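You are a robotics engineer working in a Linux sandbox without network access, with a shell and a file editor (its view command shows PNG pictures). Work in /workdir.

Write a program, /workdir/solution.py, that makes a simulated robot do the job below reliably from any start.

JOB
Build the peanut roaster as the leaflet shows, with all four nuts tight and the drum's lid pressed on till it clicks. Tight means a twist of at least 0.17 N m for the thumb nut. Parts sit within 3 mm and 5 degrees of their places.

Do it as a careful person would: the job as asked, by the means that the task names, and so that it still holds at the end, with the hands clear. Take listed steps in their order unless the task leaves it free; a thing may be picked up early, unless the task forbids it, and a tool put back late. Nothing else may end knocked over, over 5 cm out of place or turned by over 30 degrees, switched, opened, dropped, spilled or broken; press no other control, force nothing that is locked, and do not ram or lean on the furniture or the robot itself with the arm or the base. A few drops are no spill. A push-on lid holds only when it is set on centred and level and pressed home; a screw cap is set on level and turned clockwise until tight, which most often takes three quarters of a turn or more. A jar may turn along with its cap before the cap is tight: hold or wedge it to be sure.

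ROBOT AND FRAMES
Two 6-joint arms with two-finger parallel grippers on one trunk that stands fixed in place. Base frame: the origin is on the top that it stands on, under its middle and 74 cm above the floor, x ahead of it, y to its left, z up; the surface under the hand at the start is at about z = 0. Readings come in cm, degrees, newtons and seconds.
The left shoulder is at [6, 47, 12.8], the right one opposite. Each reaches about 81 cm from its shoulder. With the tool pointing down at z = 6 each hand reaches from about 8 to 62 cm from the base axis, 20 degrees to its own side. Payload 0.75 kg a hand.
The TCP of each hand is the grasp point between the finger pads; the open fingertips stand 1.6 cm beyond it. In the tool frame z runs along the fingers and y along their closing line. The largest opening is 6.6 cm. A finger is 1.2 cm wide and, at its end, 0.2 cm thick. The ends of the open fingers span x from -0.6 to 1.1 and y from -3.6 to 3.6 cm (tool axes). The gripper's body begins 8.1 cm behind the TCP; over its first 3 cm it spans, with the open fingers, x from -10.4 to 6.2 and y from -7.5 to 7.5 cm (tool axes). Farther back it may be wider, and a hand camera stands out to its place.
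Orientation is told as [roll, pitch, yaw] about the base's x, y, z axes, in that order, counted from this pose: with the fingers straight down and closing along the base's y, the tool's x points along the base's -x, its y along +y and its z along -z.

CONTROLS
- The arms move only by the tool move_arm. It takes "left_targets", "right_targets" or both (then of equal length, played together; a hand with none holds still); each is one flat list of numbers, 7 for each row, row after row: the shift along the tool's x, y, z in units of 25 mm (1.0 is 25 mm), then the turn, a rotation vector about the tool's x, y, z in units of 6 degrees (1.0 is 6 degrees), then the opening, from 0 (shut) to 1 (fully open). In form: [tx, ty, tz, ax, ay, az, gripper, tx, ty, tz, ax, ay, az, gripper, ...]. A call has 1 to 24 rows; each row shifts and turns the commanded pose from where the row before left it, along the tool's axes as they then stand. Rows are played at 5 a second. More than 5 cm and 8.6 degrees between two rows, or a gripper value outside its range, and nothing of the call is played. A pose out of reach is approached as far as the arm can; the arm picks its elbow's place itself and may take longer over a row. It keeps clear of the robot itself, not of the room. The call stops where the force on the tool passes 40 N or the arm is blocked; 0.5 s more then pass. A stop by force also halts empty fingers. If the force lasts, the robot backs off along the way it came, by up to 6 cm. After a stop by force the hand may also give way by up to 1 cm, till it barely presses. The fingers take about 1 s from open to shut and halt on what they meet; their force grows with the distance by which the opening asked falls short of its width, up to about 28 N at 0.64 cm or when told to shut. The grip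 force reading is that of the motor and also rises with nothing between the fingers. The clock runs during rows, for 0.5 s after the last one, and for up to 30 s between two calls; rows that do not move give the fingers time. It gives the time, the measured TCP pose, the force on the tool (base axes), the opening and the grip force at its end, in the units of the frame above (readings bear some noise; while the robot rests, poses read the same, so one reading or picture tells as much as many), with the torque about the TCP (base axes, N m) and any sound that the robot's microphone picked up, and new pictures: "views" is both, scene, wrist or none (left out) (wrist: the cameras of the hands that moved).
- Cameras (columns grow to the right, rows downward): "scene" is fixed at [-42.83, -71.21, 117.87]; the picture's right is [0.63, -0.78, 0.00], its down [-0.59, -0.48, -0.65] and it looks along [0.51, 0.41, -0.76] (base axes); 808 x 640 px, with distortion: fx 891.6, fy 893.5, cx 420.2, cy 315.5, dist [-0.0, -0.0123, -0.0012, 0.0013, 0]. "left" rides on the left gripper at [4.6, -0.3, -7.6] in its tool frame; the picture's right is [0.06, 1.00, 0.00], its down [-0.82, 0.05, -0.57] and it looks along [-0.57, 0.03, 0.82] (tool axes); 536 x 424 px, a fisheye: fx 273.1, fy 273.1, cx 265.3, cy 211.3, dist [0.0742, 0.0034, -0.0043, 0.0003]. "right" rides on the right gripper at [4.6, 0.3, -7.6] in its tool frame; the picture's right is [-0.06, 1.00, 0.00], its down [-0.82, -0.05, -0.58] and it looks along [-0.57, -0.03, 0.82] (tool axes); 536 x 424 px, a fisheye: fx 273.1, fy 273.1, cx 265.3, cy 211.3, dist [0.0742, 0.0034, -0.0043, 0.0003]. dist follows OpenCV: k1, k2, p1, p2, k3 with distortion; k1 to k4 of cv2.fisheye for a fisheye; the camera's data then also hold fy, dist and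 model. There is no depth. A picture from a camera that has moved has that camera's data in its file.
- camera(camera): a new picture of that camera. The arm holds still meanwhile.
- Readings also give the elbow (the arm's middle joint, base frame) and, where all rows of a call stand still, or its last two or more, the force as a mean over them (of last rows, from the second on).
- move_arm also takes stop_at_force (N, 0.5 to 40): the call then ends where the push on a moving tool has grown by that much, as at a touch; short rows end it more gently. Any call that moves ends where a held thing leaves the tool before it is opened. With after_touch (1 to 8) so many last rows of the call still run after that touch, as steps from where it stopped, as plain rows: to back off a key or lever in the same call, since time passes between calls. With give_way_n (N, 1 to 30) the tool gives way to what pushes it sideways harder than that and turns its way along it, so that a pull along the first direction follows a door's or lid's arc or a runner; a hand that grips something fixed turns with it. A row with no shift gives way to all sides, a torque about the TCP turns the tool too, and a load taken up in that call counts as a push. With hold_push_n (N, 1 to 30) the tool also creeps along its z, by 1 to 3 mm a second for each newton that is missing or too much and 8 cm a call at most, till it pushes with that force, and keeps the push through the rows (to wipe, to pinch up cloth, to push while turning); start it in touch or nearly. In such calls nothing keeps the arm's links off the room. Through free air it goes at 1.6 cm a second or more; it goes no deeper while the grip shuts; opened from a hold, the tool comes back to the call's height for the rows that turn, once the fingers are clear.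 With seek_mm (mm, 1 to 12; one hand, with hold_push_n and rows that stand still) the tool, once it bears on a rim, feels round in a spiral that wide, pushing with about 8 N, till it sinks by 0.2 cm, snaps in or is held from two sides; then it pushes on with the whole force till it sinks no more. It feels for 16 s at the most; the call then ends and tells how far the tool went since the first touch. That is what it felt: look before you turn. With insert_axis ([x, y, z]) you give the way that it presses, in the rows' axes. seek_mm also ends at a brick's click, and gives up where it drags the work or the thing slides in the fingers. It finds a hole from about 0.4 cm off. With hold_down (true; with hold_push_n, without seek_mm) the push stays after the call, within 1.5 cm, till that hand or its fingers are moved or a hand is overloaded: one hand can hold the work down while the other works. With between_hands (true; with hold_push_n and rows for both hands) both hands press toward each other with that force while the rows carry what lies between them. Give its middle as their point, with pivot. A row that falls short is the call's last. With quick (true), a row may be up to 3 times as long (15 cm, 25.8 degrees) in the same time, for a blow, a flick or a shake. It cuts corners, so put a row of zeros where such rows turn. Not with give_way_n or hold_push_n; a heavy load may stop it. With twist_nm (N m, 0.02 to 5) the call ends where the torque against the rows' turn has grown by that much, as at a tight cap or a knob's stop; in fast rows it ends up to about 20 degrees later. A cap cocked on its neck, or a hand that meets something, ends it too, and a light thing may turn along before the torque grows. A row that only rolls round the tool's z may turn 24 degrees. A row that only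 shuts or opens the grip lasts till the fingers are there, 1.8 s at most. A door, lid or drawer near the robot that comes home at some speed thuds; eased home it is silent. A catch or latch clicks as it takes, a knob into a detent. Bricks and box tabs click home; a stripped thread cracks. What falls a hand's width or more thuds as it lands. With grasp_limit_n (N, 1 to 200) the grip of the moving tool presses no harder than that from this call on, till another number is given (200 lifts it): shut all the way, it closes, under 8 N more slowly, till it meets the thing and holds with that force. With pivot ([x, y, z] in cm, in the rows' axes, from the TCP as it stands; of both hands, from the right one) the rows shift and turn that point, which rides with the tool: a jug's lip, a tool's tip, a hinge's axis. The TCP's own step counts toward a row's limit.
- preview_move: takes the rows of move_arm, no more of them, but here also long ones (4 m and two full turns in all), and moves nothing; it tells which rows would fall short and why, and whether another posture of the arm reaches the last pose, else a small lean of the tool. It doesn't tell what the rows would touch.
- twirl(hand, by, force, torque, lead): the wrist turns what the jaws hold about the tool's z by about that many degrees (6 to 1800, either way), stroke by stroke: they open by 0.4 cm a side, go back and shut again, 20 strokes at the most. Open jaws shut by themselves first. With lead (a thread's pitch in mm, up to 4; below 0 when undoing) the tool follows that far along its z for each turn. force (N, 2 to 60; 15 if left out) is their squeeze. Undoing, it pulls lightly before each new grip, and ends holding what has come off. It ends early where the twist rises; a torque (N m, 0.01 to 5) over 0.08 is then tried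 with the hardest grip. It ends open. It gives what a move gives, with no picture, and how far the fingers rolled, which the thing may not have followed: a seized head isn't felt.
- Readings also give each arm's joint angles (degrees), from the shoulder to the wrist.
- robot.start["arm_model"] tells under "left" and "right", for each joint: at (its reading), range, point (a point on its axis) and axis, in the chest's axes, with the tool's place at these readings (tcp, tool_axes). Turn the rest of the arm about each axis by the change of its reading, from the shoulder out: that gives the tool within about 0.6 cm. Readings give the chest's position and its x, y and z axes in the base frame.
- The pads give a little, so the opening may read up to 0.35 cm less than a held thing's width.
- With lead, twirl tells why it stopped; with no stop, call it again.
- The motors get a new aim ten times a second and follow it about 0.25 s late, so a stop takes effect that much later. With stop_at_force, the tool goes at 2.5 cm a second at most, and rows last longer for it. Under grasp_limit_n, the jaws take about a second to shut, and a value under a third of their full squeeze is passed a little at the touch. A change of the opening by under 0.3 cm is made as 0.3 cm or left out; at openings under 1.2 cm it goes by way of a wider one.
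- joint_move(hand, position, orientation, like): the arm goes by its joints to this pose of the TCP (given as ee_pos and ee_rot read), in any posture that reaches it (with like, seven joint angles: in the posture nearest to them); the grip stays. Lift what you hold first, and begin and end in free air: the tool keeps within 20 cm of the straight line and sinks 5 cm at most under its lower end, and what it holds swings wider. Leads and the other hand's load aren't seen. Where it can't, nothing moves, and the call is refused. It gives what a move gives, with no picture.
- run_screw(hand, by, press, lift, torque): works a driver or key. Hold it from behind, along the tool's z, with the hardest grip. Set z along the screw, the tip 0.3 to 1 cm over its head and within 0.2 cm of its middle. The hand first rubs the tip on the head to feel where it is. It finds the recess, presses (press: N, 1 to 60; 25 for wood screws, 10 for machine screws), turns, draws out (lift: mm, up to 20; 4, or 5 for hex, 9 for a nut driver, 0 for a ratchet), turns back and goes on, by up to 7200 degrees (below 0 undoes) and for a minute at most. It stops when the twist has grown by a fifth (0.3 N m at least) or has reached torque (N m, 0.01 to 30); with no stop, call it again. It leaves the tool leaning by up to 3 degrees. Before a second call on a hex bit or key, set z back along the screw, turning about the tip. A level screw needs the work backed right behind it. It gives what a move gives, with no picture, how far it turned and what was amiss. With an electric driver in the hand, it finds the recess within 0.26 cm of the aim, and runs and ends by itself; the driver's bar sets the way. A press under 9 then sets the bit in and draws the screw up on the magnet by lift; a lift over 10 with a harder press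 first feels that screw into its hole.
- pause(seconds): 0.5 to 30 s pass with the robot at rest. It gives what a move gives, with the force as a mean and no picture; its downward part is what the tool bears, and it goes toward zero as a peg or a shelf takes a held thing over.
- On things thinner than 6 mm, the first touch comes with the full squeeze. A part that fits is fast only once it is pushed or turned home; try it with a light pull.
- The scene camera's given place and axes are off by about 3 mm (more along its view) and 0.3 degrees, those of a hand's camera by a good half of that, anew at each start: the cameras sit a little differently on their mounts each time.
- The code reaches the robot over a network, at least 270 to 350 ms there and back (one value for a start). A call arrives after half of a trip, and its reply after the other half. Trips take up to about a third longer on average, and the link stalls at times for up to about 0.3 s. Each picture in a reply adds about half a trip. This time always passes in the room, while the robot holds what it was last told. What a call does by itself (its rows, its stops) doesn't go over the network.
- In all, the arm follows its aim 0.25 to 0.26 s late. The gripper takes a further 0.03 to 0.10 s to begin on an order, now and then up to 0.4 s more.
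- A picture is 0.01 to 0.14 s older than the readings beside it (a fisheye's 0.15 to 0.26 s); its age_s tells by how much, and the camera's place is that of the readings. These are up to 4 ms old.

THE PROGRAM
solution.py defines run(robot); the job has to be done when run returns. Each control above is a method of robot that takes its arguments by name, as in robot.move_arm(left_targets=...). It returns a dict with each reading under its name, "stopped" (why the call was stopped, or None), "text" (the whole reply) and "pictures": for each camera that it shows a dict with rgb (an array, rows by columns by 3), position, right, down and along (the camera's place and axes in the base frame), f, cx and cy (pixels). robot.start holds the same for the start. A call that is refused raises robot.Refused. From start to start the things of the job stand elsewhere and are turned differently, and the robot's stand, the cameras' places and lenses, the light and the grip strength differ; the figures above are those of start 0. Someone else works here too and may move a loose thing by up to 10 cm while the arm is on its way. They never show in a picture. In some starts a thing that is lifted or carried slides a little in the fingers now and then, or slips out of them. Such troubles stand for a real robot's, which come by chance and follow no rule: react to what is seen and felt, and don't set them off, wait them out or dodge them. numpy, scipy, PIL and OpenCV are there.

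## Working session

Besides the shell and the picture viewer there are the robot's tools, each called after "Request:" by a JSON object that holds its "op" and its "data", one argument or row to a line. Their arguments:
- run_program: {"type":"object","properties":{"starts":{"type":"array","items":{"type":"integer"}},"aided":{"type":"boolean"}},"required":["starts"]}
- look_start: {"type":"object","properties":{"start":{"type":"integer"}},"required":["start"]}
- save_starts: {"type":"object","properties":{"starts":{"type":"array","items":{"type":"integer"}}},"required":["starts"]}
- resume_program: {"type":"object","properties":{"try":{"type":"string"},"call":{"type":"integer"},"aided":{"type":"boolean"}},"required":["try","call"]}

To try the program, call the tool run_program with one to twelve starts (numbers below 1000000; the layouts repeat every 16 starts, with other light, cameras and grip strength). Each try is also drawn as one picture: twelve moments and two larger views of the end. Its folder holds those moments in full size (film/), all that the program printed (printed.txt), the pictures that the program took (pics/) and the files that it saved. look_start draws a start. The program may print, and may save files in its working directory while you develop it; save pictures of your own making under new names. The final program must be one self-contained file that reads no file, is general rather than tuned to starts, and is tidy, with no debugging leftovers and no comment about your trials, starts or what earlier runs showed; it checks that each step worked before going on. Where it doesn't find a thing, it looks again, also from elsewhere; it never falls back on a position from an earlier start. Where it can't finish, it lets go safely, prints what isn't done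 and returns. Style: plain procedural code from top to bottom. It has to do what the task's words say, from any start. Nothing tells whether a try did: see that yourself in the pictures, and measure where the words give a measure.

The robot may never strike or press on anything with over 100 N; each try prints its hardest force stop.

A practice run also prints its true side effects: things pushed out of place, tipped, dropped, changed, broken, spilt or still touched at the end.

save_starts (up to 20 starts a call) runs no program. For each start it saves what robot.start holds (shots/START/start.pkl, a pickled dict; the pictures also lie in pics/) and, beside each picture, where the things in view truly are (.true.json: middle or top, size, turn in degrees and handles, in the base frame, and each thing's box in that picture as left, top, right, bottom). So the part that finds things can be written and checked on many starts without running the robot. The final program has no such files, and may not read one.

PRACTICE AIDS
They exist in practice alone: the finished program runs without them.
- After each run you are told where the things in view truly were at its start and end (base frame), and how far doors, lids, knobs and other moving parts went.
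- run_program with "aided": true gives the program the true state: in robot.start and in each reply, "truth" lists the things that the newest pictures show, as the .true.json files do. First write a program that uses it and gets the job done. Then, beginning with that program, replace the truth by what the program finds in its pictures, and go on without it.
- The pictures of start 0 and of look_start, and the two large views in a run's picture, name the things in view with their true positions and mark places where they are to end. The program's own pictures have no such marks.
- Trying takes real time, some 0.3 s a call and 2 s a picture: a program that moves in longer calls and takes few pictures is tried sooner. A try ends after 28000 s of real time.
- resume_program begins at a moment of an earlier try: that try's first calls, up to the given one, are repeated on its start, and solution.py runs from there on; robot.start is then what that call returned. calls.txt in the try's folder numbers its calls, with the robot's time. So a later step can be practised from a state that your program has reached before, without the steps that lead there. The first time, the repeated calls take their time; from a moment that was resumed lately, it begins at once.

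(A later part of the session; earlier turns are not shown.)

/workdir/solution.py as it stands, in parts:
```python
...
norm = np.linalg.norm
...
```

```bash
cd /workdir && sed -n 650,736p solution.py; sed -n 960,1030p solution.py; sed -n 1736,1780p solution.py; grep -n '"views"\]' solution.py
```

```text
OPEN = 6.6
ROW_UNITS = np.array([2.5, 2.5, 2.5, 6.0, 6.0, 6.0])
JOINT_AXES = (2, 1, 1, 2, 1, 2)
LINK_WEIGHTS = ((1, 0.8, 20.0), (3, 0.7, 18.0), (5, 0.9, 9.0))
JOINT_GIVE = np.array([0.0, 0.014, 0.011, 0.07, 0.07, 0.0])
JOINT_DRAG = np.array([0.07, 0.3, 0.3, 0.15, 0.2, 0.2])
SIGNS = {"left": np.array([-1, 1, 1, -1, 1, -1]), "right": np.ones(6)}

ROBOT = {"heard": ""}
ARMS = {}
WORLD = {"things": [], "edge": 57.0, "wall": 59.5, "bumps": 0, "lenience": 0.0}


class Trouble(Exception):
    """A step did not work."""


def connect(robot):
    ROBOT.update(link=robot, reply=robot.start)
    for hand in HANDS:
        tool, lens = read_tool(robot.start, hand), robot.start["pictures"][hand]
        told = inv(tool) @ camera_pose(lens)
        ARMS[hand] = {"aim": joints_for(hand, tool), "opening": OPEN, "errors": arm_errors(hand, np.zeros(18)),
                      "held": None, "told mount": told, "mount": told, "way": np.zeros(6), "lag": np.zeros(6), "astray": False,
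                      "optics": make_view(lens), "sharpening": sharpening_for(lens)}


def call(name, **arguments):
    try:
        ROBOT["reply"] = getattr(ROBOT["link"], name)(**arguments)
    except ROBOT["link"].Refused as refusal:
        for hand in HANDS:
            if hand + "_targets" in arguments:
                lose_aim(hand)
        raise Trouble("the robot refused: %s" % refusal) from refusal
    ROBOT["heard"] += "".join(said for said in ROBOT["reply"]["text"].split("\n") if said.startswith("heard"))
    return ROBOT["reply"]


def read_joints(hand):
    return joints_for(hand, read_tool(ROBOT["reply"], hand))


def tool_now(hand):
    return true_tool(ARMS[hand]["errors"], hand, read_joints(hand))


def width_now(hand):
    return ROBOT["reply"][hand + "_grip_width"]


def force_now(hand):
    return np.array(ROBOT["reply"][hand + "_ft_force"])


def joints_to(hand, tools):
    return readings_for(ARMS[hand]["errors"], hand, tools)


def aim_view(view):
    """Give the view the camera's pose and the parts of the robot in sight, as they follow from its joint readings."""
    view.update(robot=[], covered={})
    for hand, (q, width) in view["postures"].items():
        tool = true_tool(ARMS[hand]["errors"], hand, q)
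        view["robot"] += finger_frames(tool, width)
        if hand == view["hand"]:
            view.update(tool=tool, camera=tool @ ARMS[hand]["mount"])
        elif view["hand"] is None or norm(tool[:3, 3] - tool_at(view["hand"], view["postures"][view["hand"]][0])[:3, 3]) < 40:
            view["robot"] += [(PALM, tool)] + [link[:2] for link in link_bodies(hand, q) if view["hand"] is None]
    return view


def view_from(hand, picture):
    postures = {each: (read_joints(each), width_now(each)) for each in HANDS}
    if hand:
        postures[hand] = joints_for(hand, camera_pose(picture) @ inv(ARMS[hand]["told mount"])), width_now(hand)
        picture = sharpened(picture, ARMS[hand]["sharpening"])
    camera = None if hand else WORLD.get("scene", camera_pose(picture))
    return aim_view(dict(make_view(picture), hand=hand, postures=postures, camera=camera))


def look(hand):
    """A new view from the hand's camera, or with None from the scene camera."""
    return view_from(hand, ROBOT["link"].camera(camera=hand or "scene")["pictures"][hand or "scene"])


FLOOR = np.stack(np.meshgrid(np.arange(0, 72, 0.5), np.arange(-68, 68, 0.5), 0.0, indexing="ij"), axis=-1)[:, :, 0]
FOUND, SURE = 0.58, 0.78
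TABLE_HUES = {}


def hue_of(view):
    levels = np.log(cv2.GaussianBlur(view["lens"]["rgb"].astype(np.float32), (0, 0), 0.8) + 8)
    return cv2.transform(levels, np.float32([[1, -1, 0], [0, -1, 1], [0, 1, 0]]))


def learn_table_colour(views):
    """Note how one camera shows the table, which fills most of its views."""
    points, samples = FLOOR[20::4, 20:-20:4].reshape(-1, 3), []
    for view in views:
        pixels = pixels_of(view, points)
        x, y = pixels[in_picture(view, pixels, 20) & unhidden(view, points, ())].astype(int).T
        samples.append(hue_of(view)[y, x])
    samples = np.vstack(samples)
    greenish = samples[samples[:, 0] < np.percentile(samples[:, 0], 45)]
    alike = np.abs(samples - np.median(greenish, axis=0))[:, :2].max(axis=1) < 0.04
    TABLE_HUES[views[0]["hand"]] = np.median(samples[alike], axis=0)


def colour_map(view, colour):
    """From 0 to 1, how well each pixel has this colour."""
    if colour not in view.setdefault("colours", {}):
        hue, limits = hue_of(view) - TABLE_HUES[view["hand"]], np.float32(HUES[colour])
        margin = np.minimum(hue - limits[::2], limits[1::2] - hue) / np.float32([0.04, 0.05, 0.25])
        view["colours"][colour] = (255 * np.clip(0.5 + margin.min(axis=2), 0, 1)).astype(np.uint8)
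    return view["colours"][colour] / np.float32(255)


def evidence(view, colour, known):
    """1 where the view shows this colour, -1 where it shows another, 0 where it shows the robot or a known thing."""
    covered = view.setdefault("covered", {})
    if "robot" not in covered:
        robot = view["robot"] + [(ARM_FOOT, shift(*SHOULDERS[hand][:2])) for hand in HANDS]
        covered["robot"] = np.any([grown(silhouette(view, *item), 3) for item in robot], axis=0)
    blind, pans = covered["robot"].copy(), [thing["pose"] for thing in known if thing["kind"] == "pan" and "seat" in thing]
    for thing in known:
        key = thing["pose"].tobytes()
        if COLOURS[thing["kind"]] != "wood":
            if key not in covered:
                outline = grown(silhouette(view, SHAPES[thing["kind"]], thing["pose"]), 2) > 0
                for frame in pans if thing["kind"] == "base" else ():
                    outline &= silhouette(view, SHAPES["pan"], frame) == 0
                alike = colour_map(view, COLOURS[thing["kind"]]) + (colour_map(view, "dark") if thing["kind"] in PANELS else 0)
                outline &= (alike > 0.2) | (thing["kind"] in ("leaflet", "drum"))
                covered[key] = np.packbits(outline)
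            blind |= np.unpackbits(covered[key], count=blind.size).reshape(blind.shape) > 0
    return (2 * colour_map(view, colour) - 1) * ~blind


def agreement(views, maps, height):
    """For each place over the floor plan, how far the views agree that it has the colour."""
    sums, weights = 0, 0.7
    for view, colour in zip(views, maps):
        pixels = pixels_of(view, FLOOR + [0, 0, height]).astype(np.float32)
        votes = cv2.remap(colour, pixels, None, cv2.INTER_LINEAR) * in_picture(view, pixels, 12)
        sums, weights = sums + votes, weights + np.abs(votes)
    return sums / weights


def find_table_edge(views):
    """How far to the left the table goes."""
    table = agreement(views, [evidence(view, "table", []) for view in views], 0)[30:-10].mean(axis=0)
    return FLOOR[0, np.argmax(np.cumsum(np.where(FLOOR[0, :, 1] < 50, 1, table))), 1]


def behind_leaflet(points, known):
    behind = np.zeros(points.shape[:-1], bool)
SURVEY = np.array([[10, -15, 105, -20, 115, -15], [15, -15, 110, -25, 90, -60], [5, 25, 65, -20, 100, -85],
                   [25, -15, 110, -35, 65, -145], [35, 0, 95, 15, 105, 20], [50, 15, 75, -15, 60, -125],
                   [60, 15, 75, -10, 105, -30], [75, 10, 75, 0, 95, 75], [25, 30, 60, 35, 110, 70],
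                   [25, 5, 100, 45, 60, 140], [55, -10, 95, 30, 65, 120]], float)
SURVEY_ORDER = {"left": (10, 9, 8, 7, 6, 5, 4, 0, 1, 2, 3, 0), "right": (0, 1, 2, 3, 0, 4, 5, 6, 7, 8, 9, 10)}


def find_base():
    """Look over the table with both hands, from other places too if the base does not show; gives the views and the base's pose."""
    for aside in (0, 6, 12):
        views = []
        drive({hand: [PARK * SIGNS[hand]] for hand in HANDS})
        for numbers in zip(*(SURVEY_ORDER[hand] for hand in HANDS)):
            drive({hand: [(SURVEY[number] + [0, 0, 0, aside, 0, aside]) * SIGNS[hand]] for hand, number in zip(HANDS, numbers)})
            views += both_views()
        drive({hand: [PARK * SIGNS[hand]] for hand in HANDS})
        scene = look(None)
        frame = calibrate(views, scene)
        if frame is not None:
            return views + [scene], frame
    raise Trouble("the base is not to be seen")


def survey():
    """Calibrate the arms and find everything on the table."""
    views, frame = find_base()
    things = WORLD["things"]
    things.append({"kind": "base", "pose": frame, "seat": np.eye(4)})
    WORLD["edge"] = find_table_edge(views)
    WORLD["wall"] = WORLD["edge"] + 2.5
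    things.append(find_leaflet(views, things))
    things += [find_board("rack", -1, views, things), find_board("cradle", 1, views, things)]
    things += find_racked_panels(things[2], views, things)
    for kind, count in 2 * list(COUNTS.items()):
        tried = {}
        for _ in range(count - len(loose_parts(kind))):
            things += filter(None, [find_part(kind, views, known_but(), False, tried) or find_part(kind, views, known_but(), True, tried)])
    for kind, count in COUNTS.items():
        things += [{"kind": kind, "pose": np.eye(4), "lost": "anywhere"} for _ in range(count - len(loose_parts(kind)))]


# ---------------------------------------------------------------- carrying


def base():
```

Request:
{"op": "run_program", "data": {
  "starts": [94,95,96,97,98]
}}

```text
start 94: the program ran to its end; ended at 1985 s after 1145 calls; force stops 0; side effects: none; picture: runs/037_start94/film.png
truly, at the start (base frame, cm): roaster base middle [33.7, 1.5, 4.1], turned -98.0 degrees; ash pan middle [34.1, 37.5, 2.0], turned -93.0 degrees; grate bar middle [45.7, -34.4, 2.0], turned 163.0 degrees; grate bar middle [26.7, -22.1, 2.0], turned 0.0 degrees; grate bar middle [27.0, -37.5, 2.0], turned 9.0 degrees; grate bar middle [21.5, -13.6, 1.0], turned -14.0 degrees; long side panel middle [42.0, -17.4, 3.6], turned 0.0 degrees; short end panel middle [43.0, -25.0, 3.6], turned 0.0 degrees; red bridge middle [42.5, -53.5, 3.0], turned -105.0 degrees; brass bearing middle [49.1, 3.5, 1.4], turned -85.0 degrees; long side panel middle [42.0, -21.2, 3.6], turned 0.0 degrees; short end panel middle [43.0, -28.8, 3.6], turned 0.0 degrees; red bridge middle [56.9, -32.8, 3.0], turned -177.0 degrees; brass bearing middle [33.1, 20.8, 2.4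], turned -93.0 degrees; roasting drum middle [44.9, 30.0, 7.6], turned -93.0 degrees; thumb nut middle [20.7, 47.9, 0.8], turned -48.0 degrees
truly, at the end (base frame, cm): roaster base middle [33.7, 1.5, 4.1], turned -98.0 degrees; ash pan middle [33.7, 1.5, 2.0], turned -98.0 degrees; grate bar middle [34.0, 3.1, 3.0], turned -8.0 degrees; grate bar middle [33.6, -0.1, 3.0], turned -8.0 degrees; grate bar middle [34.3, 6.3, 3.0], turned 172.0 degrees; grate bar middle [33.1, -3.2, 3.0], turned -8.0 degrees; long side panel middle [39.5, 0.8, 3.6], turned 82.0 degrees; short end panel middle [34.9, 10.3, 3.6], turned 172.0 degrees; red bridge middle [32.5, -7.1, 9.2], turned -98.0 degrees; brass bearing middle [35.0, 10.4, 11.4], turned -98.0 degrees; long side panel middle [28.0, 2.4, 3.6], turned 82.0 degrees; short end panel middle [32.5, -7.1, 3.6], turned -8.0 degrees; red bridge middle [35.0, 10.3, 9.2], turned -98.0 degrees; brass bearing middle [32.5, -7.2, 11.4], turned -98.0 degrees; roasting drum middle [33.3, -1.4, 11.1], turned -98.0 degrees; thumb nut middle [29.2, 11.1, 7.7], turned 74.0 degrees
A nut is down and tight, at 0.48 N m.
A nut is down and tight, at 0.49 N m.
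A nut is down and tight, at 0.45 N m.
Mishap: the nut was not where it had been seen.
A nut is down and tight, at 0.40 N m.
The lid has clicked home; the drum lies 1.3 mm and 3 degrees from its place.

start 95: the program ran to its end; ended at 2190 s after 1256 calls; force stops 0; side effects: none; picture: runs/037_start95/film.png
truly, at the start (base frame, cm): roaster base middle [31.7, 0.2, 4.1], turned -86.0 degrees; ash pan middle [35.2, 38.8, 2.0], turned -90.0 degrees; grate bar middle [18.3, -16.1, 1.0], turned 53.0 degrees; grate bar middle [36.7, -37.6, 2.0], turned -176.0 degrees; grate bar middle [39.3, -49.0, 1.0], turned 160.0 degrees; grate bar middle [26.2, -24.1, 2.0], turned 61.0 degrees; long side panel middle [41.8, -16.9, 3.6], turned 1.0 degrees; short end panel middle [42.9, -24.5, 3.6], turned 1.0 degrees; red bridge middle [45.6, -33.7, 4.0], turned -88.0 degrees; brass bearing middle [22.0, 53.1, 1.4], turned -42.0 degrees; long side panel middle [41.9, -20.7, 3.6], turned 1.0 degrees; short end panel middle [43.0, -28.3, 3.6], turned 1.0 degrees; red bridge middle [36.8, -41.8, 4.0], turned 87.0 degrees; brass bearing middle [35.2, 22.0, 2.4], turned -90.0 degrees; roasting drum middle [46.5, 31.9, 7.6], turned -90.0 degrees; thumb nut middle [26.4, 46.6, 1.8], turned -154.0 degrees
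truly, at the end (base frame, cm): roaster base middle [31.7, 0.3, 4.1], turned -85.0 degrees; ash pan middle [31.6, 0.2, 2.0], turned -85.0 degrees; grate bar middle [32.0, -4.5, 3.0], turned 5.0 degrees; grate bar middle [31.4, 1.8, 3.0], turned 5.0 degrees; grate bar middle [31.2, 5.0, 3.0], turned 5.0 degrees; grate bar middle [31.7, -1.4, 3.0], turned 5.0 degrees; long side panel middle [37.5, 0.8, 3.6], turned 95.0 degrees; short end panel middle [32.4, -8.5, 3.6], turned 5.0 degrees; red bridge middle [31.0, 9.1, 9.2], turned -85.0 degrees; brass bearing middle [30.9, 9.2, 11.4], turned -85.0 degrees; long side panel middle [25.9, -0.2, 3.6], turned 95.0 degrees; short end panel middle [31.0, 9.0, 3.6], turned -175.0 degrees; red bridge middle [32.4, -8.6, 9.2], turned 95.0 degrees; brass bearing middle [32.4, -8.6, 11.4], turned 95.0 degrees; roasting drum middle [32.0, -2.7, 11.1], turned -85.0 degrees; thumb nut middle [25.2, 8.6, 7.7], turned -149.0 degrees
Mishap: the short did not go in.
Mishap: the short did not go in.
A nut is down and tight, at 0.38 N m.
A nut is down and tight, at 0.38 N m.
A nut is down and tight, at 0.30 N m.
Mishap: the nut slipped out.
A nut is down and tight, at 0.38 N m.
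Mishap: the bearing slipped out.
The lid has clicked home; the drum lies 0.4 mm and 1 degrees from its place.

start 96: the program ran to its end; ended at 1876 s after 1133 calls; force stops 0; side effects: none; picture: runs/037_start96/film.png
truly, at the start (base frame, cm): roaster base middle [31.5, -2.0, 4.1], turned -90.0 degrees; ash pan middle [32.7, 45.4, 1.7], turned 82.0 degrees; grate bar middle [35.3, -18.5, 1.0], turned -14.0 degrees; grate bar middle [26.4, -44.2, 2.0], turned 29.0 degrees; grate bar middle [23.8, -18.3, 1.0], turned -152.0 degrees; grate bar middle [20.4, -35.0, 1.0], turned -90.0 degrees; long side panel middle [42.0, -22.4, 3.6], turned 0.0 degrees; short end panel middle [43.0, -30.0, 3.6], turned 0.0 degrees; red bridge middle [28.5, -55.0, 3.0], turned 62.0 degrees; brass bearing middle [30.6, 13.9, 2.4], turned -4.0 degrees; long side panel middle [42.0, -26.2, 3.6], turned 0.0 degrees; short end panel middle [43.0, -33.8, 3.6], turned 0.0 degrees; red bridge middle [43.2, -40.5, 4.0], turned 106.0 degrees; brass bearing middle [35.2, 17.0, 2.4], turned -90.0 degrees; roasting drum middle [46.5, 26.9, 7.6], turned -90.0 degrees; thumb nut middle [25.9, 16.9, 1.8], turned 33.0 degrees
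truly, at the end (base frame, cm): roaster base middle [31.5, -1.9, 4.1], turned -90.0 degrees; ash pan middle [31.5, -2.0, 2.0], turned -90.0 degrees; grate bar middle [31.6, -6.8, 3.0], turned -180.0 degrees; grate bar middle [31.6, 2.9, 3.0], turned -180.0 degrees; grate bar middle [31.5, -3.6, 3.0], turned -180.0 degrees; grate bar middle [31.5, -0.4, 3.0], turned 0.0 degrees; long side panel middle [37.3, -2.0, 3.6], turned 90.0 degrees; short end panel middle [31.5, 6.9, 3.6], turned -180.0 degrees; red bridge middle [31.6, -10.8, 9.2], turned 90.0 degrees; brass bearing middle [31.6, -10.8, 11.4], turned -90.0 degrees; long side panel middle [25.7, -2.0, 3.6], turned 90.0 degrees; short end panel middle [31.6, -10.7, 3.6], turned 0.0 degrees; red bridge middle [31.6, 6.9, 9.2], turned -90.0 degrees; brass bearing middle [31.5, 6.9, 11.4], turned -90.0 degrees; roasting drum middle [31.6, -5.1, 11.1], turned -90.0 degrees; thumb nut middle [25.7, -10.8, 7.7], turned -81.0 degrees
A nut is down and tight, at 0.42 N m.
A nut is down and tight, at 0.42 N m.
A nut is down and tight, at 0.31 N m.
A nut is down and tight, at 0.40 N m.
The lid has clicked home; the drum lies 0.3 mm and 1 degrees from its place.

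start 97: the program ran to its end; ended at 2245 s after 1275 calls; force stops 1, the hardest at 40 N; side effects: none; picture: runs/037_start97/film.png
truly, at the start (base frame, cm): roaster base middle [30.6, 2.9, 4.1], turned -89.0 degrees; ash pan middle [36.0, 47.9, 1.9], turned -93.0 degrees; grate bar middle [23.7, -39.4, 2.0], turned -20.0 degrees; grate bar middle [27.4, -14.4, 1.7], turned 61.0 degrees; grate bar middle [15.3, -14.7, 1.0], turned -50.0 degrees; grate bar middle [19.9, -30.8, 1.2], turned -41.0 degrees; long side panel middle [42.0, -17.5, 3.6], turned 0.0 degrees; short end panel middle [43.0, -25.1, 3.6], turned 0.0 degrees; red bridge middle [33.7, -48.8, 3.0], turned 66.0 degrees; brass bearing middle [15.8, 25.4, 1.4], turned 145.0 degrees; long side panel middle [42.0, -21.3, 3.6], turned 0.0 degrees; short end panel middle [43.0, -28.9, 3.6], turned 0.0 degrees; red bridge middle [46.0, -34.3, 4.0], turned -96.0 degrees; brass bearing middle [35.2, 22.0, 2.4], turned -90.0 degrees; roasting drum middle [46.5, 31.9, 7.6], turned -90.0 degrees; thumb nut middle [19.4, 45.2, 0.8], turned -115.0 degrees
truly, at the end (base frame, cm): roaster base middle [30.7, 3.0, 4.1], turned -89.0 degrees; ash pan middle [30.7, 2.9, 2.0], turned 91.0 degrees; grate bar middle [30.6, 4.6, 3.0], turned -179.0 degrees; grate bar middle [30.8, -1.8, 3.0], turned 1.0 degrees; grate bar middle [30.7, 1.4, 3.0], turned -179.0 degrees; grate bar middle [30.5, 7.7, 3.0], turned 1.0 degrees; long side panel middle [36.5, 3.1, 3.6], turned 91.0 degrees; short end panel middle [30.5, 11.8, 3.6], turned 1.0 degrees; red bridge middle [30.8, -5.9, 9.2], turned 91.0 degrees; brass bearing middle [30.6, 11.8, 11.4], turned -89.0 degrees; long side panel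 middle [24.9, 2.9, 3.6], turned 91.0 degrees; short end panel middle [30.9, -5.8, 3.6], turned 1.0 degrees; red bridge middle [30.5, 11.9, 9.2], turned 91.0 degrees; brass bearing middle [30.8, -5.9, 11.4], turned -89.0 degrees; roasting drum middle [30.7, -0.2, 11.1], turned -90.0 degrees; thumb nut middle [24.7, 11.7, 7.7], turned -170.0 degrees
Mishap: the bridge slipped out.
A nut is down and tight, at 0.43 N m.
A nut is down and tight, at 0.34 N m.
A nut is down and tight, at 0.51 N m.
A nut is down and tight, at 0.40 N m.
Mishap: the lid slipped out.
Mishap: the lid was not where it had been seen.
The lid has clicked home; the drum lies 0.3 mm and 1 degrees from its place.

start 98: the program ran to its end; ended at 1914 s after 1079 calls; force stops 0; side effects: none; picture: runs/037_start98/film.png
truly, at the start (base frame, cm): roaster base middle [30.8, 3.0, 4.1], turned -89.0 degrees; ash pan middle [35.6, 36.9, 2.0], turned 96.0 degrees; grate bar middle [44.2, -39.0, 2.0], turned 166.0 degrees; grate bar middle [33.4, -37.5, 2.0], turned 97.0 degrees; grate bar middle [22.2, -11.1, 1.0], turned -164.0 degrees; grate bar middle [16.8, -23.9, 1.0], turned -47.0 degrees; long side panel middle [42.0, -17.3, 3.6], turned 0.0 degrees; short end panel middle [43.0, -25.0, 3.6], turned 0.0 degrees; red bridge middle [26.3, -30.5, 4.0], turned -17.0 degrees; brass bearing middle [42.8, 11.3, 1.4], turned 33.0 degrees; long side panel middle [42.0, -21.2, 3.6], turned 0.0 degrees; short end panel middle [43.0, -28.8, 3.6], turned 0.0 degrees; red bridge middle [51.6, -47.2, 0.9], turned 88.0 degrees; brass bearing middle [35.2, 22.0, 2.4], turned -90.0 degrees; roasting drum middle [46.5, 31.9, 7.6], turned -90.0 degrees; thumb nut middle [32.1,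 17.9, 1.8], turned 63.0 degrees
truly, at the end (base frame, cm): roaster base middle [30.9, 3.0, 4.1], turned -89.0 degrees; ash pan middle [30.9, 2.9, 2.0], turned -89.0 degrees; grate bar middle [30.9, 7.8, 3.0], turned 1.0 degrees; grate bar middle [30.8, 4.5, 3.0], turned -179.0 degrees; grate bar middle [31.1, -1.8, 3.0], turned -179.0 degrees; grate bar middle [31.0, 1.4, 3.0], turned -179.0 degrees; long side panel middle [36.7, 3.1, 3.6], turned 91.0 degrees; short end panel middle [30.8, 11.8, 3.6], turned 1.0 degrees; red bridge middle [30.8, 11.9, 9.2], turned -89.0 degrees; brass bearing middle [30.8, 11.9, 11.4], turned 91.0 degrees; long side panel middle [25.1, 2.9, 3.6], turned 91.0 degrees; short end panel middle [31.0, -5.8, 3.6], turned 1.0 degrees; red bridge middle [31.0, -5.7, 9.2], turned 91.0 degrees; brass bearing middle [31.1, -5.7, 11.4], turned -89.0 degrees; roasting drum middle [31.0, -0.1, 11.1], turned -89.0 degrees; thumb nut middle [25.2, -5.9, 7.7], turned -140.0 degrees
Mishap: the pan was not where it had been seen.
Mishap: the short has slid in the fingers.
A nut is down and tight, at 0.44 N m.
A nut is down and tight, at 0.48 N m.
A nut is down and tight, at 0.32 N m.
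A nut is down and tight, at 0.43 N m.
The lid has clicked home; the drum lies 0.8 mm and 2 degrees from its place.
```

```bash
cd /workdir; awk 'NR%8==1' /tmp/memlog.txt | head -40; cat dev/endall.py | head -40; ls runs/037_start94 runs/037_start94/film
```

```text
03:58:44 avail=3614 4 4 3 3 3 
04:02:45 avail=2011 374 373 371 367 365 
04:06:45 avail=2053 374 372 371 367 332 
04:10:45 avail=2056 374 373 371 367 332 
04:14:45 avail=2056 375 373 371 368 332 
04:18:45 avail=2049 375 373 371 368 332 
04:22:45 avail=2038 375 374 371 368 332 
04:26:46 avail=2043 376 374 371 368 332 
04:30:46 avail=2039 376 374 371 368 332 
04:34:46 avail=2037 376 374 371 368 332 
04:38:46 avail=2029 376 375 374 368 332 
04:42:46 avail=2974 374 368 16 16 4 
04:46:46 avail=3607 4 4 3 3 3 
import sys,glob,pickle,numpy as np,collections
np.set_printoptions(suppress=True,precision=2,linewidth=200)
NOM={'ash pan':[(0,0)],'grate bar':[(x,0) for x in(-4.8,-1.6,1.6,4.8)],'long side panel':[(0,5.8),(0,-5.8)],'short end panel':[(8.8,0),(-8.8,0)],'red bridge':[(8.8,0),(-8.8,0)],'brass bearing':[(8.8,0),(-8.8,0)],'roasting drum':[(3.1,0)],'thumb nut':[(a,b) for a in(8.8,-8.8) for b in(5.8,-5.8)]}
A=collections.defaultdict(list)
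for d in sorted(x for p in sys.argv[1:] for x in glob.glob('/workdir/runs/'+p+'*')):
    try: L=pickle.load(open(d+'/log.pkl','rb'))
    except Exception: continue
    if not any("'lid')" in l for l in L['notes']): continue
    T=max([r.get('truth') or [] for n,k,r in L['calls'][-6:]],key=len)
    b=[t for t in T if 'base' in t['name']][0];a=np.radians(b['yaw']);R=np.array([[np.cos(a),np.sin(a)],[-np.sin(a),np.cos(a)]])
    for t in T:
        if t['name'] in NOM:
            p=R@np.subtract(t['centre'],b['centre'])[:2];o=min((p-n for n in np.array(NOM[t['name']])),key=np.linalg.norm)
            A[t['name']].append([*o,t['centre'][2],(t['yaw']-b['yaw']+45)%90-45,t['tilt']])
for k,v in A.items():
    v=np.array(v);print('%-16s'%k,len(v),'min',v.min(0),'max',v.max(0),'sd',v.std(0)[:2],'mean',v.mean(0)[:2])
runs/037_start94:
calls.txt
film
film.png
pics
printed.txt
solution.py

runs/037_start94/film:
00_0s.png
01_47s.png
02_122s.png
03_198s.png
04_311s.png
05_488s.png
06_760s.png
07_937s.png
08_1142s.png
09_1409s.png
10_1614s.png
11_1985s.png
```

View /workdir/runs/037_start97/film.png

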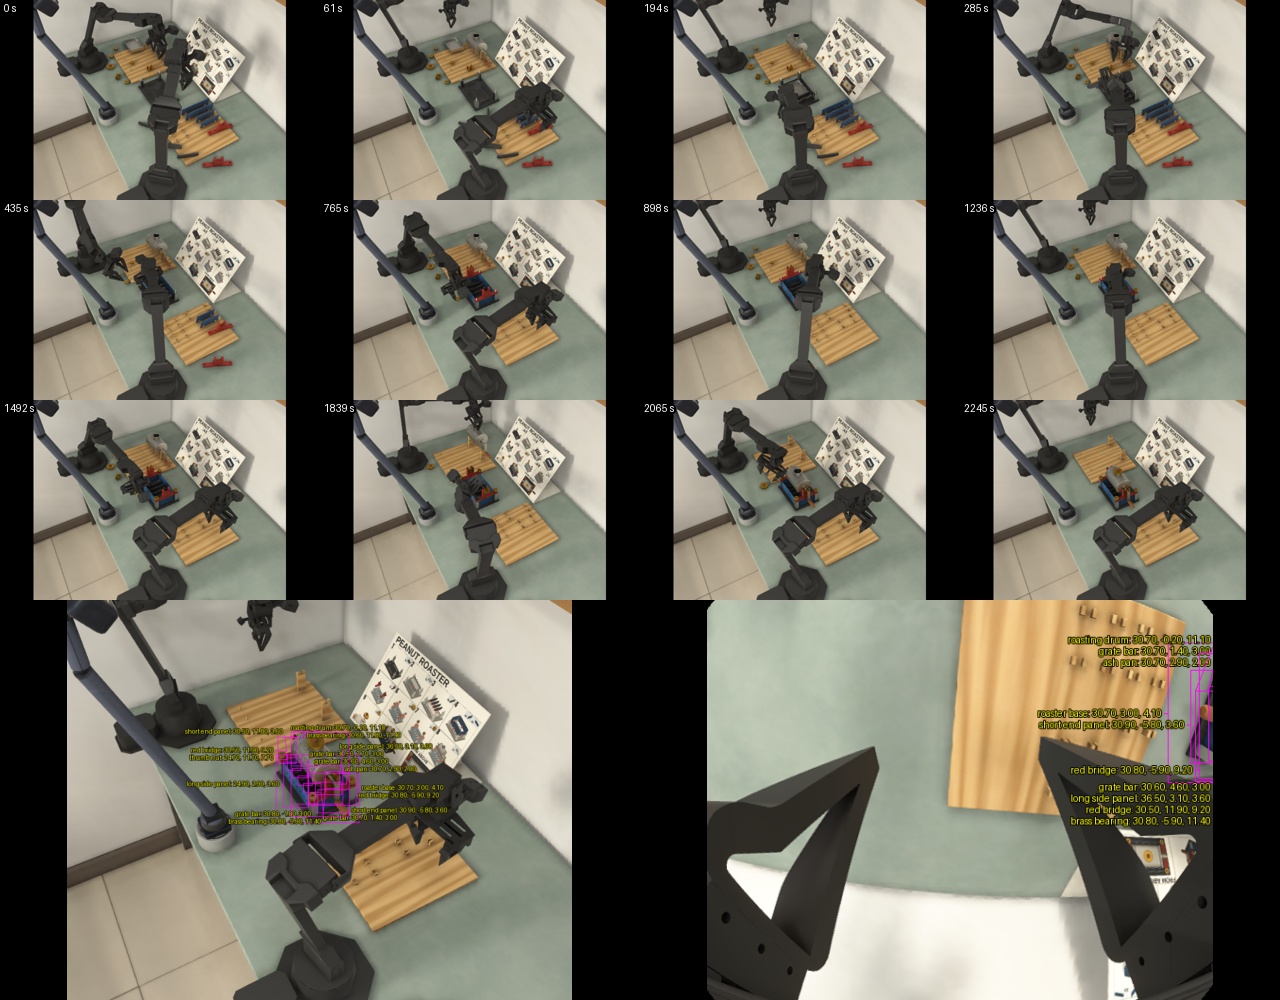

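Request:
{"op": "run_program", "data": {
  "starts": [99,100,101,102,103]
}}

```text
start 99: the program ran to its end; ended at 2312 s after 1225 calls; force stops 0; side effects: none; picture: runs/038_start99/film.png
truly, at the start (base frame, cm): roaster base middle [30.0, -2.1, 4.1], turned -89.0 degrees; ash pan middle [28.9, 45.8, 1.7], turned 118.0 degrees; grate bar middle [26.3, -19.4, 0.4], turned -178.0 degrees; grate bar middle [16.7, -4.8, 1.0], turned -130.0 degrees; grate bar middle [27.2, -40.2, 2.0], turned 125.0 degrees; grate bar middle [26.1, -16.0, 1.0], turned 1.0 degrees; long side panel middle [42.0, -22.4, 3.6], turned 0.0 degrees; short end panel middle [43.0, -30.0, 3.6], turned 0.0 degrees; red bridge middle [37.8, -59.7, 3.0], turned 23.0 degrees; brass bearing middle [19.6, 32.5, 1.9], turned -89.0 degrees; long side panel middle [42.0, -26.2, 3.6], turned 0.0 degrees; short end panel middle [43.0, -33.8, 3.6], turned 0.0 degrees; red bridge middle [46.3, -42.2, 4.0], turned 121.0 degrees; brass bearing middle [35.2, 17.0, 2.4], turned -90.0 degrees; roasting drum middle [46.5, 26.9, 7.6], turned -90.0 degrees; thumb nut middle [26.0, 11.0, 1.0], turned 121.0 degrees
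truly, at the end (base frame, cm): roaster base middle [30.1, -2.0, 4.1], turned -89.0 degrees; ash pan middle [30.1, -2.0, 2.0], turned -89.0 degrees; grate bar middle [30.0, 2.8, 3.0], turned -179.0 degrees; grate bar middle [30.2, -3.6, 3.0], turned -179.0 degrees; grate bar middle [30.1, -0.4, 3.0], turned -179.0 degrees; grate bar middle [30.3, -6.8, 3.0], turned 1.0 degrees; long side panel middle [35.8, -1.9, 3.6], turned 91.0 degrees; short end panel middle [29.9, 6.8, 3.6], turned -179.0 degrees; red bridge middle [30.2, -10.7, 9.2], turned 91.0 degrees; brass bearing middle [29.8, 6.9, 11.4], turned 91.0 degrees; long side panel middle [24.3, -2.1, 3.6], turned 91.0 degrees; short end panel middle [30.2, -10.8, 3.6], turned 1.0 degrees; red bridge middle [29.8, 6.8, 9.2], turned -89.0 degrees; brass bearing middle [30.3, -10.8, 11.4], turned 91.0 degrees; roasting drum middle [30.1, -5.0, 11.1], turned -89.0 degrees; thumb nut middle [24.1, 6.7, 7.7], turned 118.0 degrees
Mishap: the pan slipped out.
Mishap: the short did not go in.
A nut is down and tight, at 0.53 N m.
A nut is down and tight, at 0.35 N m.
A nut is down and tight, at 0.45 N m.
A nut is down and tight, at 0.40 N m.
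The lid has clicked home; the drum lies 0.1 mm and 2 degrees from its place.

start 100: the program ran to its end; ended at 2128 s after 1205 calls; force stops 0; side effects: none; picture: runs/038_start100/film.png
truly, at the start (base frame, cm): roaster base middle [32.2, 0.3, 4.1], turned -87.0 degrees; ash pan middle [35.2, 38.8, 2.0], turned -90.0 degrees; grate bar middle [26.5, -40.2, 2.0], turned 35.0 degrees; grate bar middle [19.0, -23.6, 1.6], turned -137.0 degrees; grate bar middle [47.9, -47.2, 1.0], turned 164.0 degrees; grate bar middle [18.2, -13.5, 1.0], turned 6.0 degrees; long side panel middle [42.0, -17.4, 3.6], turned 0.0 degrees; short end panel middle [43.0, -25.0, 3.6], turned 0.0 degrees; red bridge middle [39.7, -33.7, 4.0], turned -85.0 degrees; brass bearing middle [18.9, 37.4, 1.4], turned 88.0 degrees; long side panel middle [42.0, -21.2, 3.6], turned 0.0 degrees; short end panel middle [43.0, -28.8, 3.6], turned 0.0 degrees; red bridge middle [48.5, -38.1, 4.0], turned -94.0 degrees; brass bearing middle [35.2, 22.0, 2.4], turned -90.0 degrees; roasting drum middle [46.5, 31.9, 7.6], turned -90.0 degrees; thumb nut middle [34.1, 50.5, 0.8], turned -9.0 degrees
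truly, at the end (base frame, cm): roaster base middle [32.2, 0.4, 4.1], turned -87.0 degrees; ash pan middle [32.3, 0.4, 2.0], turned -87.0 degrees; grate bar middle [32.2, 2.1, 3.0], turned -177.0 degrees; grate bar middle [32.4, -1.1, 3.0], turned -177.0 degrees; grate bar middle [32.1, 5.3, 3.0], turned 3.0 degrees; grate bar middle [32.6, -4.3, 3.0], turned 3.0 degrees; long side panel middle [38.0, 0.8, 3.6], turned 93.0 degrees; short end panel middle [31.8, 9.1, 3.6], turned -177.0 degrees; red bridge middle [31.8, 9.2, 9.2], turned -87.0 degrees; brass bearing middle [31.8, 9.2, 11.4], turned -87.0 degrees; long side panel middle [26.5, 0.1, 3.6], turned 93.0 degrees; short end panel middle [32.8, -8.4, 3.6], turned 3.0 degrees; red bridge middle [32.8, -8.3, 9.2], turned -87.0 degrees; brass bearing middle [32.8, -8.3, 11.4], turned 93.0 degrees; roasting drum middle [32.5, -2.5, 11.1], turned -87.0 degrees; thumb nut middle [37.5, 9.5, 7.7], turned -96.0 degrees
Mishap: the short did not go in.
Mishap: the nut slipped out.
A nut is down and tight, at 0.40 N m.
Mishap: the nut was not where it had been seen.
A nut is down and tight, at 0.36 N m.
A nut is down and tight, at 0.38 N m.
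A nut is down and tight, at 0.47 N m.
The lid has clicked home; the drum lies 0.5 mm and 2 degrees from its place.

start 101: the program ran to its end; ended at 1783 s after 1056 calls; force stops 0; side effects: none; picture: runs/038_start101/film.png
truly, at the start (base frame, cm): roaster base middle [31.5, 4.3, 4.1], turned -88.0 degrees; ash pan middle [35.2, 40.0, 2.0], turned -92.0 degrees; grate bar middle [21.7, -36.1, 2.1], turned -113.0 degrees; grate bar middle [16.3, -25.0, 1.0], turned 94.0 degrees; grate bar middle [26.4, -12.3, 1.0], turned 144.0 degrees; grate bar middle [49.4, -44.9, 1.0], turned 17.0 degrees; long side panel middle [41.0, -17.9, 3.6], turned 2.0 degrees; short end panel middle [42.2, -25.4, 3.6], turned 2.0 degrees; red bridge middle [42.0, -34.7, 4.0], turned -88.0 degrees; brass bearing middle [23.8, 52.3, 1.4], turned 72.0 degrees; long side panel middle [41.1, -21.7, 3.6], turned 2.0 degrees; short end panel middle [42.3, -29.2, 3.6], turned 2.0 degrees; red bridge middle [32.4, -38.2, 4.0], turned -177.0 degrees; brass bearing middle [34.6, 23.2, 2.4], turned -92.0 degrees; roasting drum middle [46.2, 32.7, 7.6], turned -92.0 degrees; thumb nut middle [29.0, 27.1, 1.8], turned -158.0 degrees
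truly, at the end (base frame, cm): roaster base middle [31.5, 4.3, 4.1], turned -88.0 degrees; ash pan middle [31.5, 4.2, 2.0], turned -88.0 degrees; grate bar middle [31.5, 5.9, 3.0], turned 2.0 degrees; grate bar middle [31.7, 2.7, 3.0], turned -178.0 degrees; grate bar middle [31.7, -0.6, 3.0], turned 2.0 degrees; grate bar middle [31.4, 9.1, 3.0], turned 2.0 degrees; long side panel middle [37.3, 4.5, 3.6], turned 92.0 degrees; short end panel middle [31.2, 13.1, 3.6], turned 2.0 degrees; red bridge middle [31.3, 13.2, 9.2], turned -88.0 degrees; brass bearing middle [31.3, 13.2, 11.4], turned 92.0 degrees; long side panel middle [25.7, 4.1, 3.6], turned 92.0 degrees; short end panel middle [31.8, -4.5, 3.6], turned 2.0 degrees; red bridge middle [31.8, -4.5, 9.2], turned 92.0 degrees; brass bearing middle [31.8, -4.5, 11.4], turned -89.0 degrees; roasting drum middle [31.6, 1.2, 11.1], turned -88.0 degrees; thumb nut middle [37.0, 13.3, 7.7], turned -158.0 degrees
A nut is down and tight, at 0.47 N m.
A nut is down and tight, at 0.42 N m.
A nut is down and tight, at 0.51 N m.
A nut is down and tight, at 0.42 N m.
The lid has clicked home; the drum lies 0.0 mm and 2 degrees from its place.

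start 102: the program ran to its end; ended at 2031 s after 1148 calls; force stops 0; side effects: none; picture: runs/038_start102/film.png
truly, at the start (base frame, cm): roaster base middle [31.5, 3.0, 4.1], turned -90.0 degrees; ash pan middle [35.2, 38.8, 2.0], turned -90.0 degrees; grate bar middle [26.8, -13.1, 1.3], turned 141.0 degrees; grate bar middle [45.2, -47.3, 1.0], turned -42.0 degrees; grate bar middle [30.3, -37.5, 2.0], turned 83.0 degrees; grate bar middle [26.7, -29.7, 2.0], turned 0.0 degrees; long side panel middle [42.0, -17.4, 3.6], turned 0.0 degrees; short end panel middle [43.0, -25.1, 3.6], turned 0.0 degrees; red bridge middle [42.5, -34.3, 4.0], turned -90.0 degrees; brass bearing middle [43.8, 11.8, 1.4], turned -20.0 degrees; long side panel middle [42.0, -21.2, 3.6], turned 0.0 degrees; short end panel middle [43.0, -28.9, 3.6], turned 0.0 degrees; red bridge middle [42.5, -39.9, 4.0], turned -90.0 degrees; brass bearing middle [35.2, 22.0, 2.4], turned -90.0 degrees; roasting drum middle [56.7, 36.6, 5.6], turned 18.0 degrees; thumb nut middle [16.5, 31.5, 0.8], turned 176.0 degrees
truly, at the end (base frame, cm): roaster base middle [31.5, 3.0, 4.1], turned -90.0 degrees; ash pan middle [31.6, 3.0, 2.0], turned -90.0 degrees; grate bar middle [31.6, -1.8, 3.0], turned 0.0 degrees; grate bar middle [31.6, 7.8, 3.0], turned -180.0 degrees; grate bar middle [31.6, 4.6, 3.0], turned 180.0 degrees; grate bar middle [31.5, 1.4, 3.0], turned -180.0 degrees; long side panel middle [37.3, 3.1, 3.6], turned 90.0 degrees; short end panel middle [31.5, 11.9, 3.6], turned 0.0 degrees; red bridge middle [31.6, 11.9, 9.2], turned 90.0 degrees; brass bearing middle [31.4, -5.8, 11.4], turned 89.0 degrees; long side panel middle [25.7, 3.1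, 3.6], turned 90.0 degrees; short end panel middle [31.6, -5.7, 3.6], turned 0.0 degrees; red bridge middle [31.5, -5.8, 9.2], turned -90.0 degrees; brass bearing middle [31.6, 11.9, 11.4], turned -91.0 degrees; roasting drum middle [31.5, 0.0, 11.1], turned -91.0 degrees; thumb nut middle [25.7, -5.7, 7.7], turned 84.0 degrees
Mishap: the bar slipped out.
A nut is down and tight, at 0.41 N m.
A nut is down and tight, at 0.43 N m.
A nut is down and tight, at 0.33 N m.
A nut is down and tight, at 0.37 N m.
The lid has clicked home; the drum lies 0.2 mm and 1 degrees from its place.

start 103: the program ran to its end; ended at 2009 s after 1117 calls; force stops 0; side effects: none; picture: runs/038_start103/film.png
truly, at the start (base frame, cm): roaster base middle [35.1, 0.9, 4.1], turned -93.0 degrees; ash pan middle [35.2, 38.8, 2.0], turned -90.0 degrees; grate bar middle [17.1, -21.8, 0.4], turned 98.0 degrees; grate bar middle [22.3, -37.1, 2.0], turned 30.0 degrees; grate bar middle [19.0, -11.9, 1.0], turned -165.0 degrees; grate bar middle [23.9, -29.5, 2.0], turned -12.0 degrees; long side panel middle [41.4, -20.7, 3.6], turned -12.0 degrees; short end panel middle [40.8, -28.4, 3.6], turned -12.0 degrees; red bridge middle [45.3, -38.3, 4.0], turned -110.0 degrees; brass bearing middle [18.8, 37.9, 1.4], turned 145.0 degrees; long side panel middle [40.6, -24.5, 3.6], turned -12.0 degrees; short end panel middle [40.0, -32.1, 3.6], turned -12.0 degrees; red bridge middle [40.2, -45.4, 4.0], turned 103.0 degrees; brass bearing middle [35.2, 22.0, 2.4], turned -90.0 degrees; roasting drum middle [51.7, 40.5, 5.2], turned 114.0 degrees; thumb nut middle [25.8, 21.2, 1.8], turned 150.0 degrees
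truly, at the end (base frame, cm): roaster base middle [35.2, 1.0, 4.1], turned -93.0 degrees; ash pan middle [35.2, 0.9, 2.0], turned 87.0 degrees; grate bar middle [35.4, 5.7, 3.0], turned -3.0 degrees; grate bar middle [35.3, 2.5, 3.0], turned 177.0 degrees; grate bar middle [35.0, -3.9, 3.0], turned 177.0 degrees; grate bar middle [35.1, -0.7, 3.0], turned 177.0 degrees; long side panel middle [41.0, 0.6, 3.6], turned 87.0 degrees; short end panel middle [35.7, 9.8, 3.6], turned 177.0 degrees; red bridge middle [35.7, 9.7, 9.2], turned 87.0 degrees; brass bearing middle [35.7, 9.8, 11.4], turned 87.0 degrees; long side panel middle [29.4, 1.3, 3.6], turned 87.0 degrees; short end panel middle [34.7, -7.8, 3.6], turned -3.0 degrees; red bridge middle [34.8, -7.8, 9.2], turned 87.0 degrees; brass bearing middle [34.7, -7.8, 11.4], turned -93.0 degrees; roasting drum middle [35.1, -2.1, 11.1], turned -93.0 degrees; thumb nut middle [28.9, -7.5, 7.7], turned 35.0 degrees
A nut is down and tight, at 0.45 N m.
A nut is down and tight, at 0.38 N m.
A nut is down and tight, at 0.33 N m.
A nut is down and tight, at 0.33 N m.
The lid has clicked home; the drum lies 0.2 mm and 3 degrees from its place.
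```

```bash
cd /workdir; kill $(cat /tmp/memlog.pid) 2>/dev/null; for d in runs/037_* runs/038_*; do cmp -s $d/solution.py solution.py && echo -n "same " || echo -n "DIFFERENT "; done; echo
cat > /tmp/endcheck.py <<'E'
import numpy as np
# order: base, pan, 4 bars, long, short, bridge, bearing, long, short, bridge, bearing, drum, nut (x y z yaw)
D={94:"33.7 1.5 4.1 -98;33.7 1.5 2.0 -98;34.0 3.1 3.0 -8;33.6 -0.1 3.0 -8;34.3 6.3 3.0 172;33.1 -3.2 3.0 -8;39.5 0.8 3.6 82;34.9 10.3 3.6 172;32.5 -7.1 9.2 -98;35.0 10.4 11.4 -98;28.0 2.4 3.6 82;32.5 -7.1 3.6 -8;35.0 10.3 9.2 -98;32.5 -7.2 11.4 -98;33.3 -1.4 11.1 -98;29.2 11.1 7.7 74",
95:"31.7 0.3 4.1 -85;31.6 0.2 2.0 -85;32.0 -4.5 3.0 5;31.4 1.8 3.0 5;31.2 5.0 3.0 5;31.7 -1.4 3.0 5;37.5 0.8 3.6 95;32.4 -8.5 3.6 5;31.0 9.1 9.2 -85;30.9 9.2 11.4 -85;25.9 -0.2 3.6 95;31.0 9.0 3.6 -175;32.4 -8.6 9.2 95;32.4 -8.6 11.4 95;32.0 -2.7 11.1 -85;25.2 8.6 7.7 -149",
96:"31.5 -1.9 4.1 -90;31.5 -2.0 2.0 -90;31.6 -6.8 3.0 -180;31.6 2.9 3.0 -180;31.5 -3.6 3.0 -180;31.5 -0.4 3.0 0;37.3 -2.0 3.6 90;31.5 6.9 3.6 -180;31.6 -10.8 9.2 90;31.6 -10.8 11.4 -90;25.7 -2.0 3.6 90;31.6 -10.7 3.6 0;31.6 6.9 9.2 -90;31.5 6.9 11.4 -90;31.6 -5.1 11.1 -90;25.7 -10.8 7.7 -81",
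97:"30.7 3.0 4.1 -89;30.7 2.9 2.0 91;30.6 4.6 3.0 -179;30.8 -1.8 3.0 1;30.7 1.4 3.0 -179;30.5 7.7 3.0 1;36.5 3.1 3.6 91;30.5 11.8 3.6 1;30.8 -5.9 9.2 91;30.6 11.8 11.4 -89;24.9 2.9 3.6 91;30.9 -5.8 3.6 1;30.5 11.9 9.2 91;30.8 -5.9 11.4 -89;30.7 -0.2 11.1 -90;24.7 11.7 7.7 -170",
98:"30.9 3.0 4.1 -89;30.9 2.9 2.0 -89;30.9 7.8 3.0 1;30.8 4.5 3.0 -179;31.1 -1.8 3.0 -179;31.0 1.4 3.0 -179;36.7 3.1 3.6 91;30.8 11.8 3.6 1;30.8 11.9 9.2 -89;30.8 11.9 11.4 91;25.1 2.9 3.6 91;31.0 -5.8 3.6 1;31.0 -5.7 9.2 91;31.1 -5.7 11.4 -89;31.0 -0.1 11.1 -89;25.2 -5.9 7.7 -140",
99:"30.1 -2.0 4.1 -89;30.1 -2.0 2.0 -89;30.0 2.8 3.0 -179;30.2 -3.6 3.0 -179;30.1 -0.4 3.0 -179;30.3 -6.8 3.0 1;35.8 -1.9 3.6 91;29.9 6.8 3.6 -179;30.2 -10.7 9.2 91;29.8 6.9 11.4 91;24.3 -2.1 3.6 91;30.2 -10.8 3.6 1;29.8 6.8 9.2 -89;30.3 -10.8 11.4 91;30.1 -5.0 11.1 -89;24.1 6.7 7.7 118",
100:"32.2 0.4 4.1 -87;32.3 0.4 2.0 -87;32.2 2.1 3.0 -177;32.4 -1.1 3.0 -177;32.1 5.3 3.0 3;32.6 -4.3 3.0 3;38.0 0.8 3.6 93;31.8 9.1 3.6 -177;31.8 9.2 9.2 -87;31.8 9.2 11.4 -87;26.5 0.1 3.6 93;32.8 -8.4 3.6 3;32.8 -8.3 9.2 -87;32.8 -8.3 11.4 93;32.5 -2.5 11.1 -87;37.5 9.5 7.7 -96",
101:"31.5 4.3 4.1 -88;31.5 4.2 2.0 -88;31.5 5.9 3.0 2;31.7 2.7 3.0 -178;31.7 -0.6 3.0 2;31.4 9.1 3.0 2;37.3 4.5 3.6 92;31.2 13.1 3.6 2;31.3 13.2 9.2 -88;31.3 13.2 11.4 92;25.7 4.1 3.6 92;31.8 -4.5 3.6 2;31.8 -4.5 9.2 92;31.8 -4.5 11.4 -89;31.6 1.2 11.1 -88;37.0 13.3 7.7 -158",
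102:"31.5 3.0 4.1 -90;31.6 3.0 2.0 -90;31.6 -1.8 3.0 0;31.6 7.8 3.0 -180;31.6 4.6 3.0 180;31.5 1.4 3.0 -180;37.3 3.1 3.6 90;31.5 11.9 3.6 0;31.6 11.9 9.2 90;31.4 -5.8 11.4 89;25.7 3.1 3.6 90;31.6 -5.7 3.6 0;31.5 -5.8 9.2 -90;31.6 11.9 11.4 -91;31.5 0.0 11.1 -91;25.7 -5.7 7.7 84",
103:"35.2 1.0 4.1 -93;35.2 0.9 2.0 87;35.4 5.7 3.0 -3;35.3 2.5 3.0 177;35.0 -3.9 3.0 177;35.1 -0.7 3.0 177;41.0 0.6 3.6 87;35.7 9.8 3.6 177;35.7 9.7 9.2 87;35.7 9.8 11.4 87;29.4 1.3 3.6 87;34.7 -7.8 3.6 -3;34.8 -7.8 9.2 87;34.7 -7.8 11.4 -93;35.1 -2.1 11.1 -93;28.9 -7.5 7.7 35"}
names='pan bar bar bar bar long short bridge bearing long short bridge bearing drum nut'.split()
E=[(8.8,0),(-8.8,0)]
NOM={'pan':([(0,0)],2.0),'bar':([(x,0) for x in(-4.8,-1.6,1.6,4.8)],3.0),'long':([(0,5.8),(0,-5.8)],3.6),'short':(E,3.6),'bridge':(E,9.2),'bearing':(E,11.4),'drum':([(3.1,0)],11.1),'nut':([(a,b) for a in(8.8,-8.8) for b in(5.8,-5.8)],7.7)}
for s,t in D.items():
    r=np.array([x.split() for x in t.split(';')],float);b=r[0];a=np.radians(b[3]);R=np.array([[np.cos(a),np.sin(a)],[-np.sin(a),np.cos(a)]])
    o=[(np.hypot(min(np.linalg.norm(R@(p[:2]-b[:2])-n) for n in np.array(NOM[k][0])),p[2]-NOM[k][1]),k) for k,p in zip(names,r[1:])]
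    y=max(abs((p[3]-b[3]+45)%90-45) for p in r[1:-1])
    print(s,'worst offset %.1f mm (%s), worst turn %.0f deg'%(10*max(o)[0],max(o)[1],y))
E
python /tmp/endcheck.py
head -3 runs/037_start97/calls.txt | cut -c1-200; grep -n -i "stop" runs/037_start97/calls.txt | cut -c1-220 | head; cat runs/037_*/printed.txt runs/038_*/printed.txt | grep -v "^A nut\|^The lid" | sort | uniq -c
python - <<'E'
import cv2,glob,numpy as np
T=[]
for s in range(94,104):
    d=glob.glob(f'/workdir/runs/03[78]_start{s}')[0];f=sorted(glob.glob(d+'/film/*.png'))[-1]
    im=cv2.imread(f);h,w=im.shape[:2]
    c=im[int(.27*h):int(.62*h),int(.35*w):int(.63*w)];c=cv2.resize(c,(380,380),interpolation=cv2.INTER_CUBIC)
    cv2.putText(c,str(s),(6,24),0,0.8,(0,0,255),2);T.append(c)
cv2.imwrite('/workdir/viz/ends_94_103.png',np.vstack([np.hstack(T[:5]),np.hstack(T[5:])]))
E
```

```text
same same same same same same same same same same 
94 worst offset 2.0 mm (bearing), worst turn 0 deg
95 worst offset 1.9 mm (bar), worst turn 0 deg
96 worst offset 1.4 mm (bar), worst turn 0 deg
97 worst offset 1.5 mm (bar), worst turn 1 deg
98 worst offset 1.2 mm (bar), worst turn 0 deg
99 worst offset 1.8 mm (bearing), worst turn 0 deg
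100 worst offset 2.4 mm (drum), worst turn 0 deg
101 worst offset 1.5 mm (bridge), worst turn 1 deg
102 worst offset 1.4 mm (short), worst turn 1 deg
103 worst offset 1.2 mm (bar), worst turn 0 deg
1 2.6 s move_arm
2 6.0 s move_arm
3 6.5 s camera
      1 Mishap: the bar slipped out.
      1 Mishap: the bearing slipped out.
      1 Mishap: the bridge slipped out.
      1 Mishap: the lid slipped out.
      1 Mishap: the lid was not where it had been seen.
      2 Mishap: the nut slipped out.
      2 Mishap: the nut was not where it had been seen.
      1 Mishap: the pan slipped out.
      1 Mishap: the pan was not where it had been seen.
      4 Mishap: the short did not go in.
      1 Mishap: the short has slid in the fingers.
```

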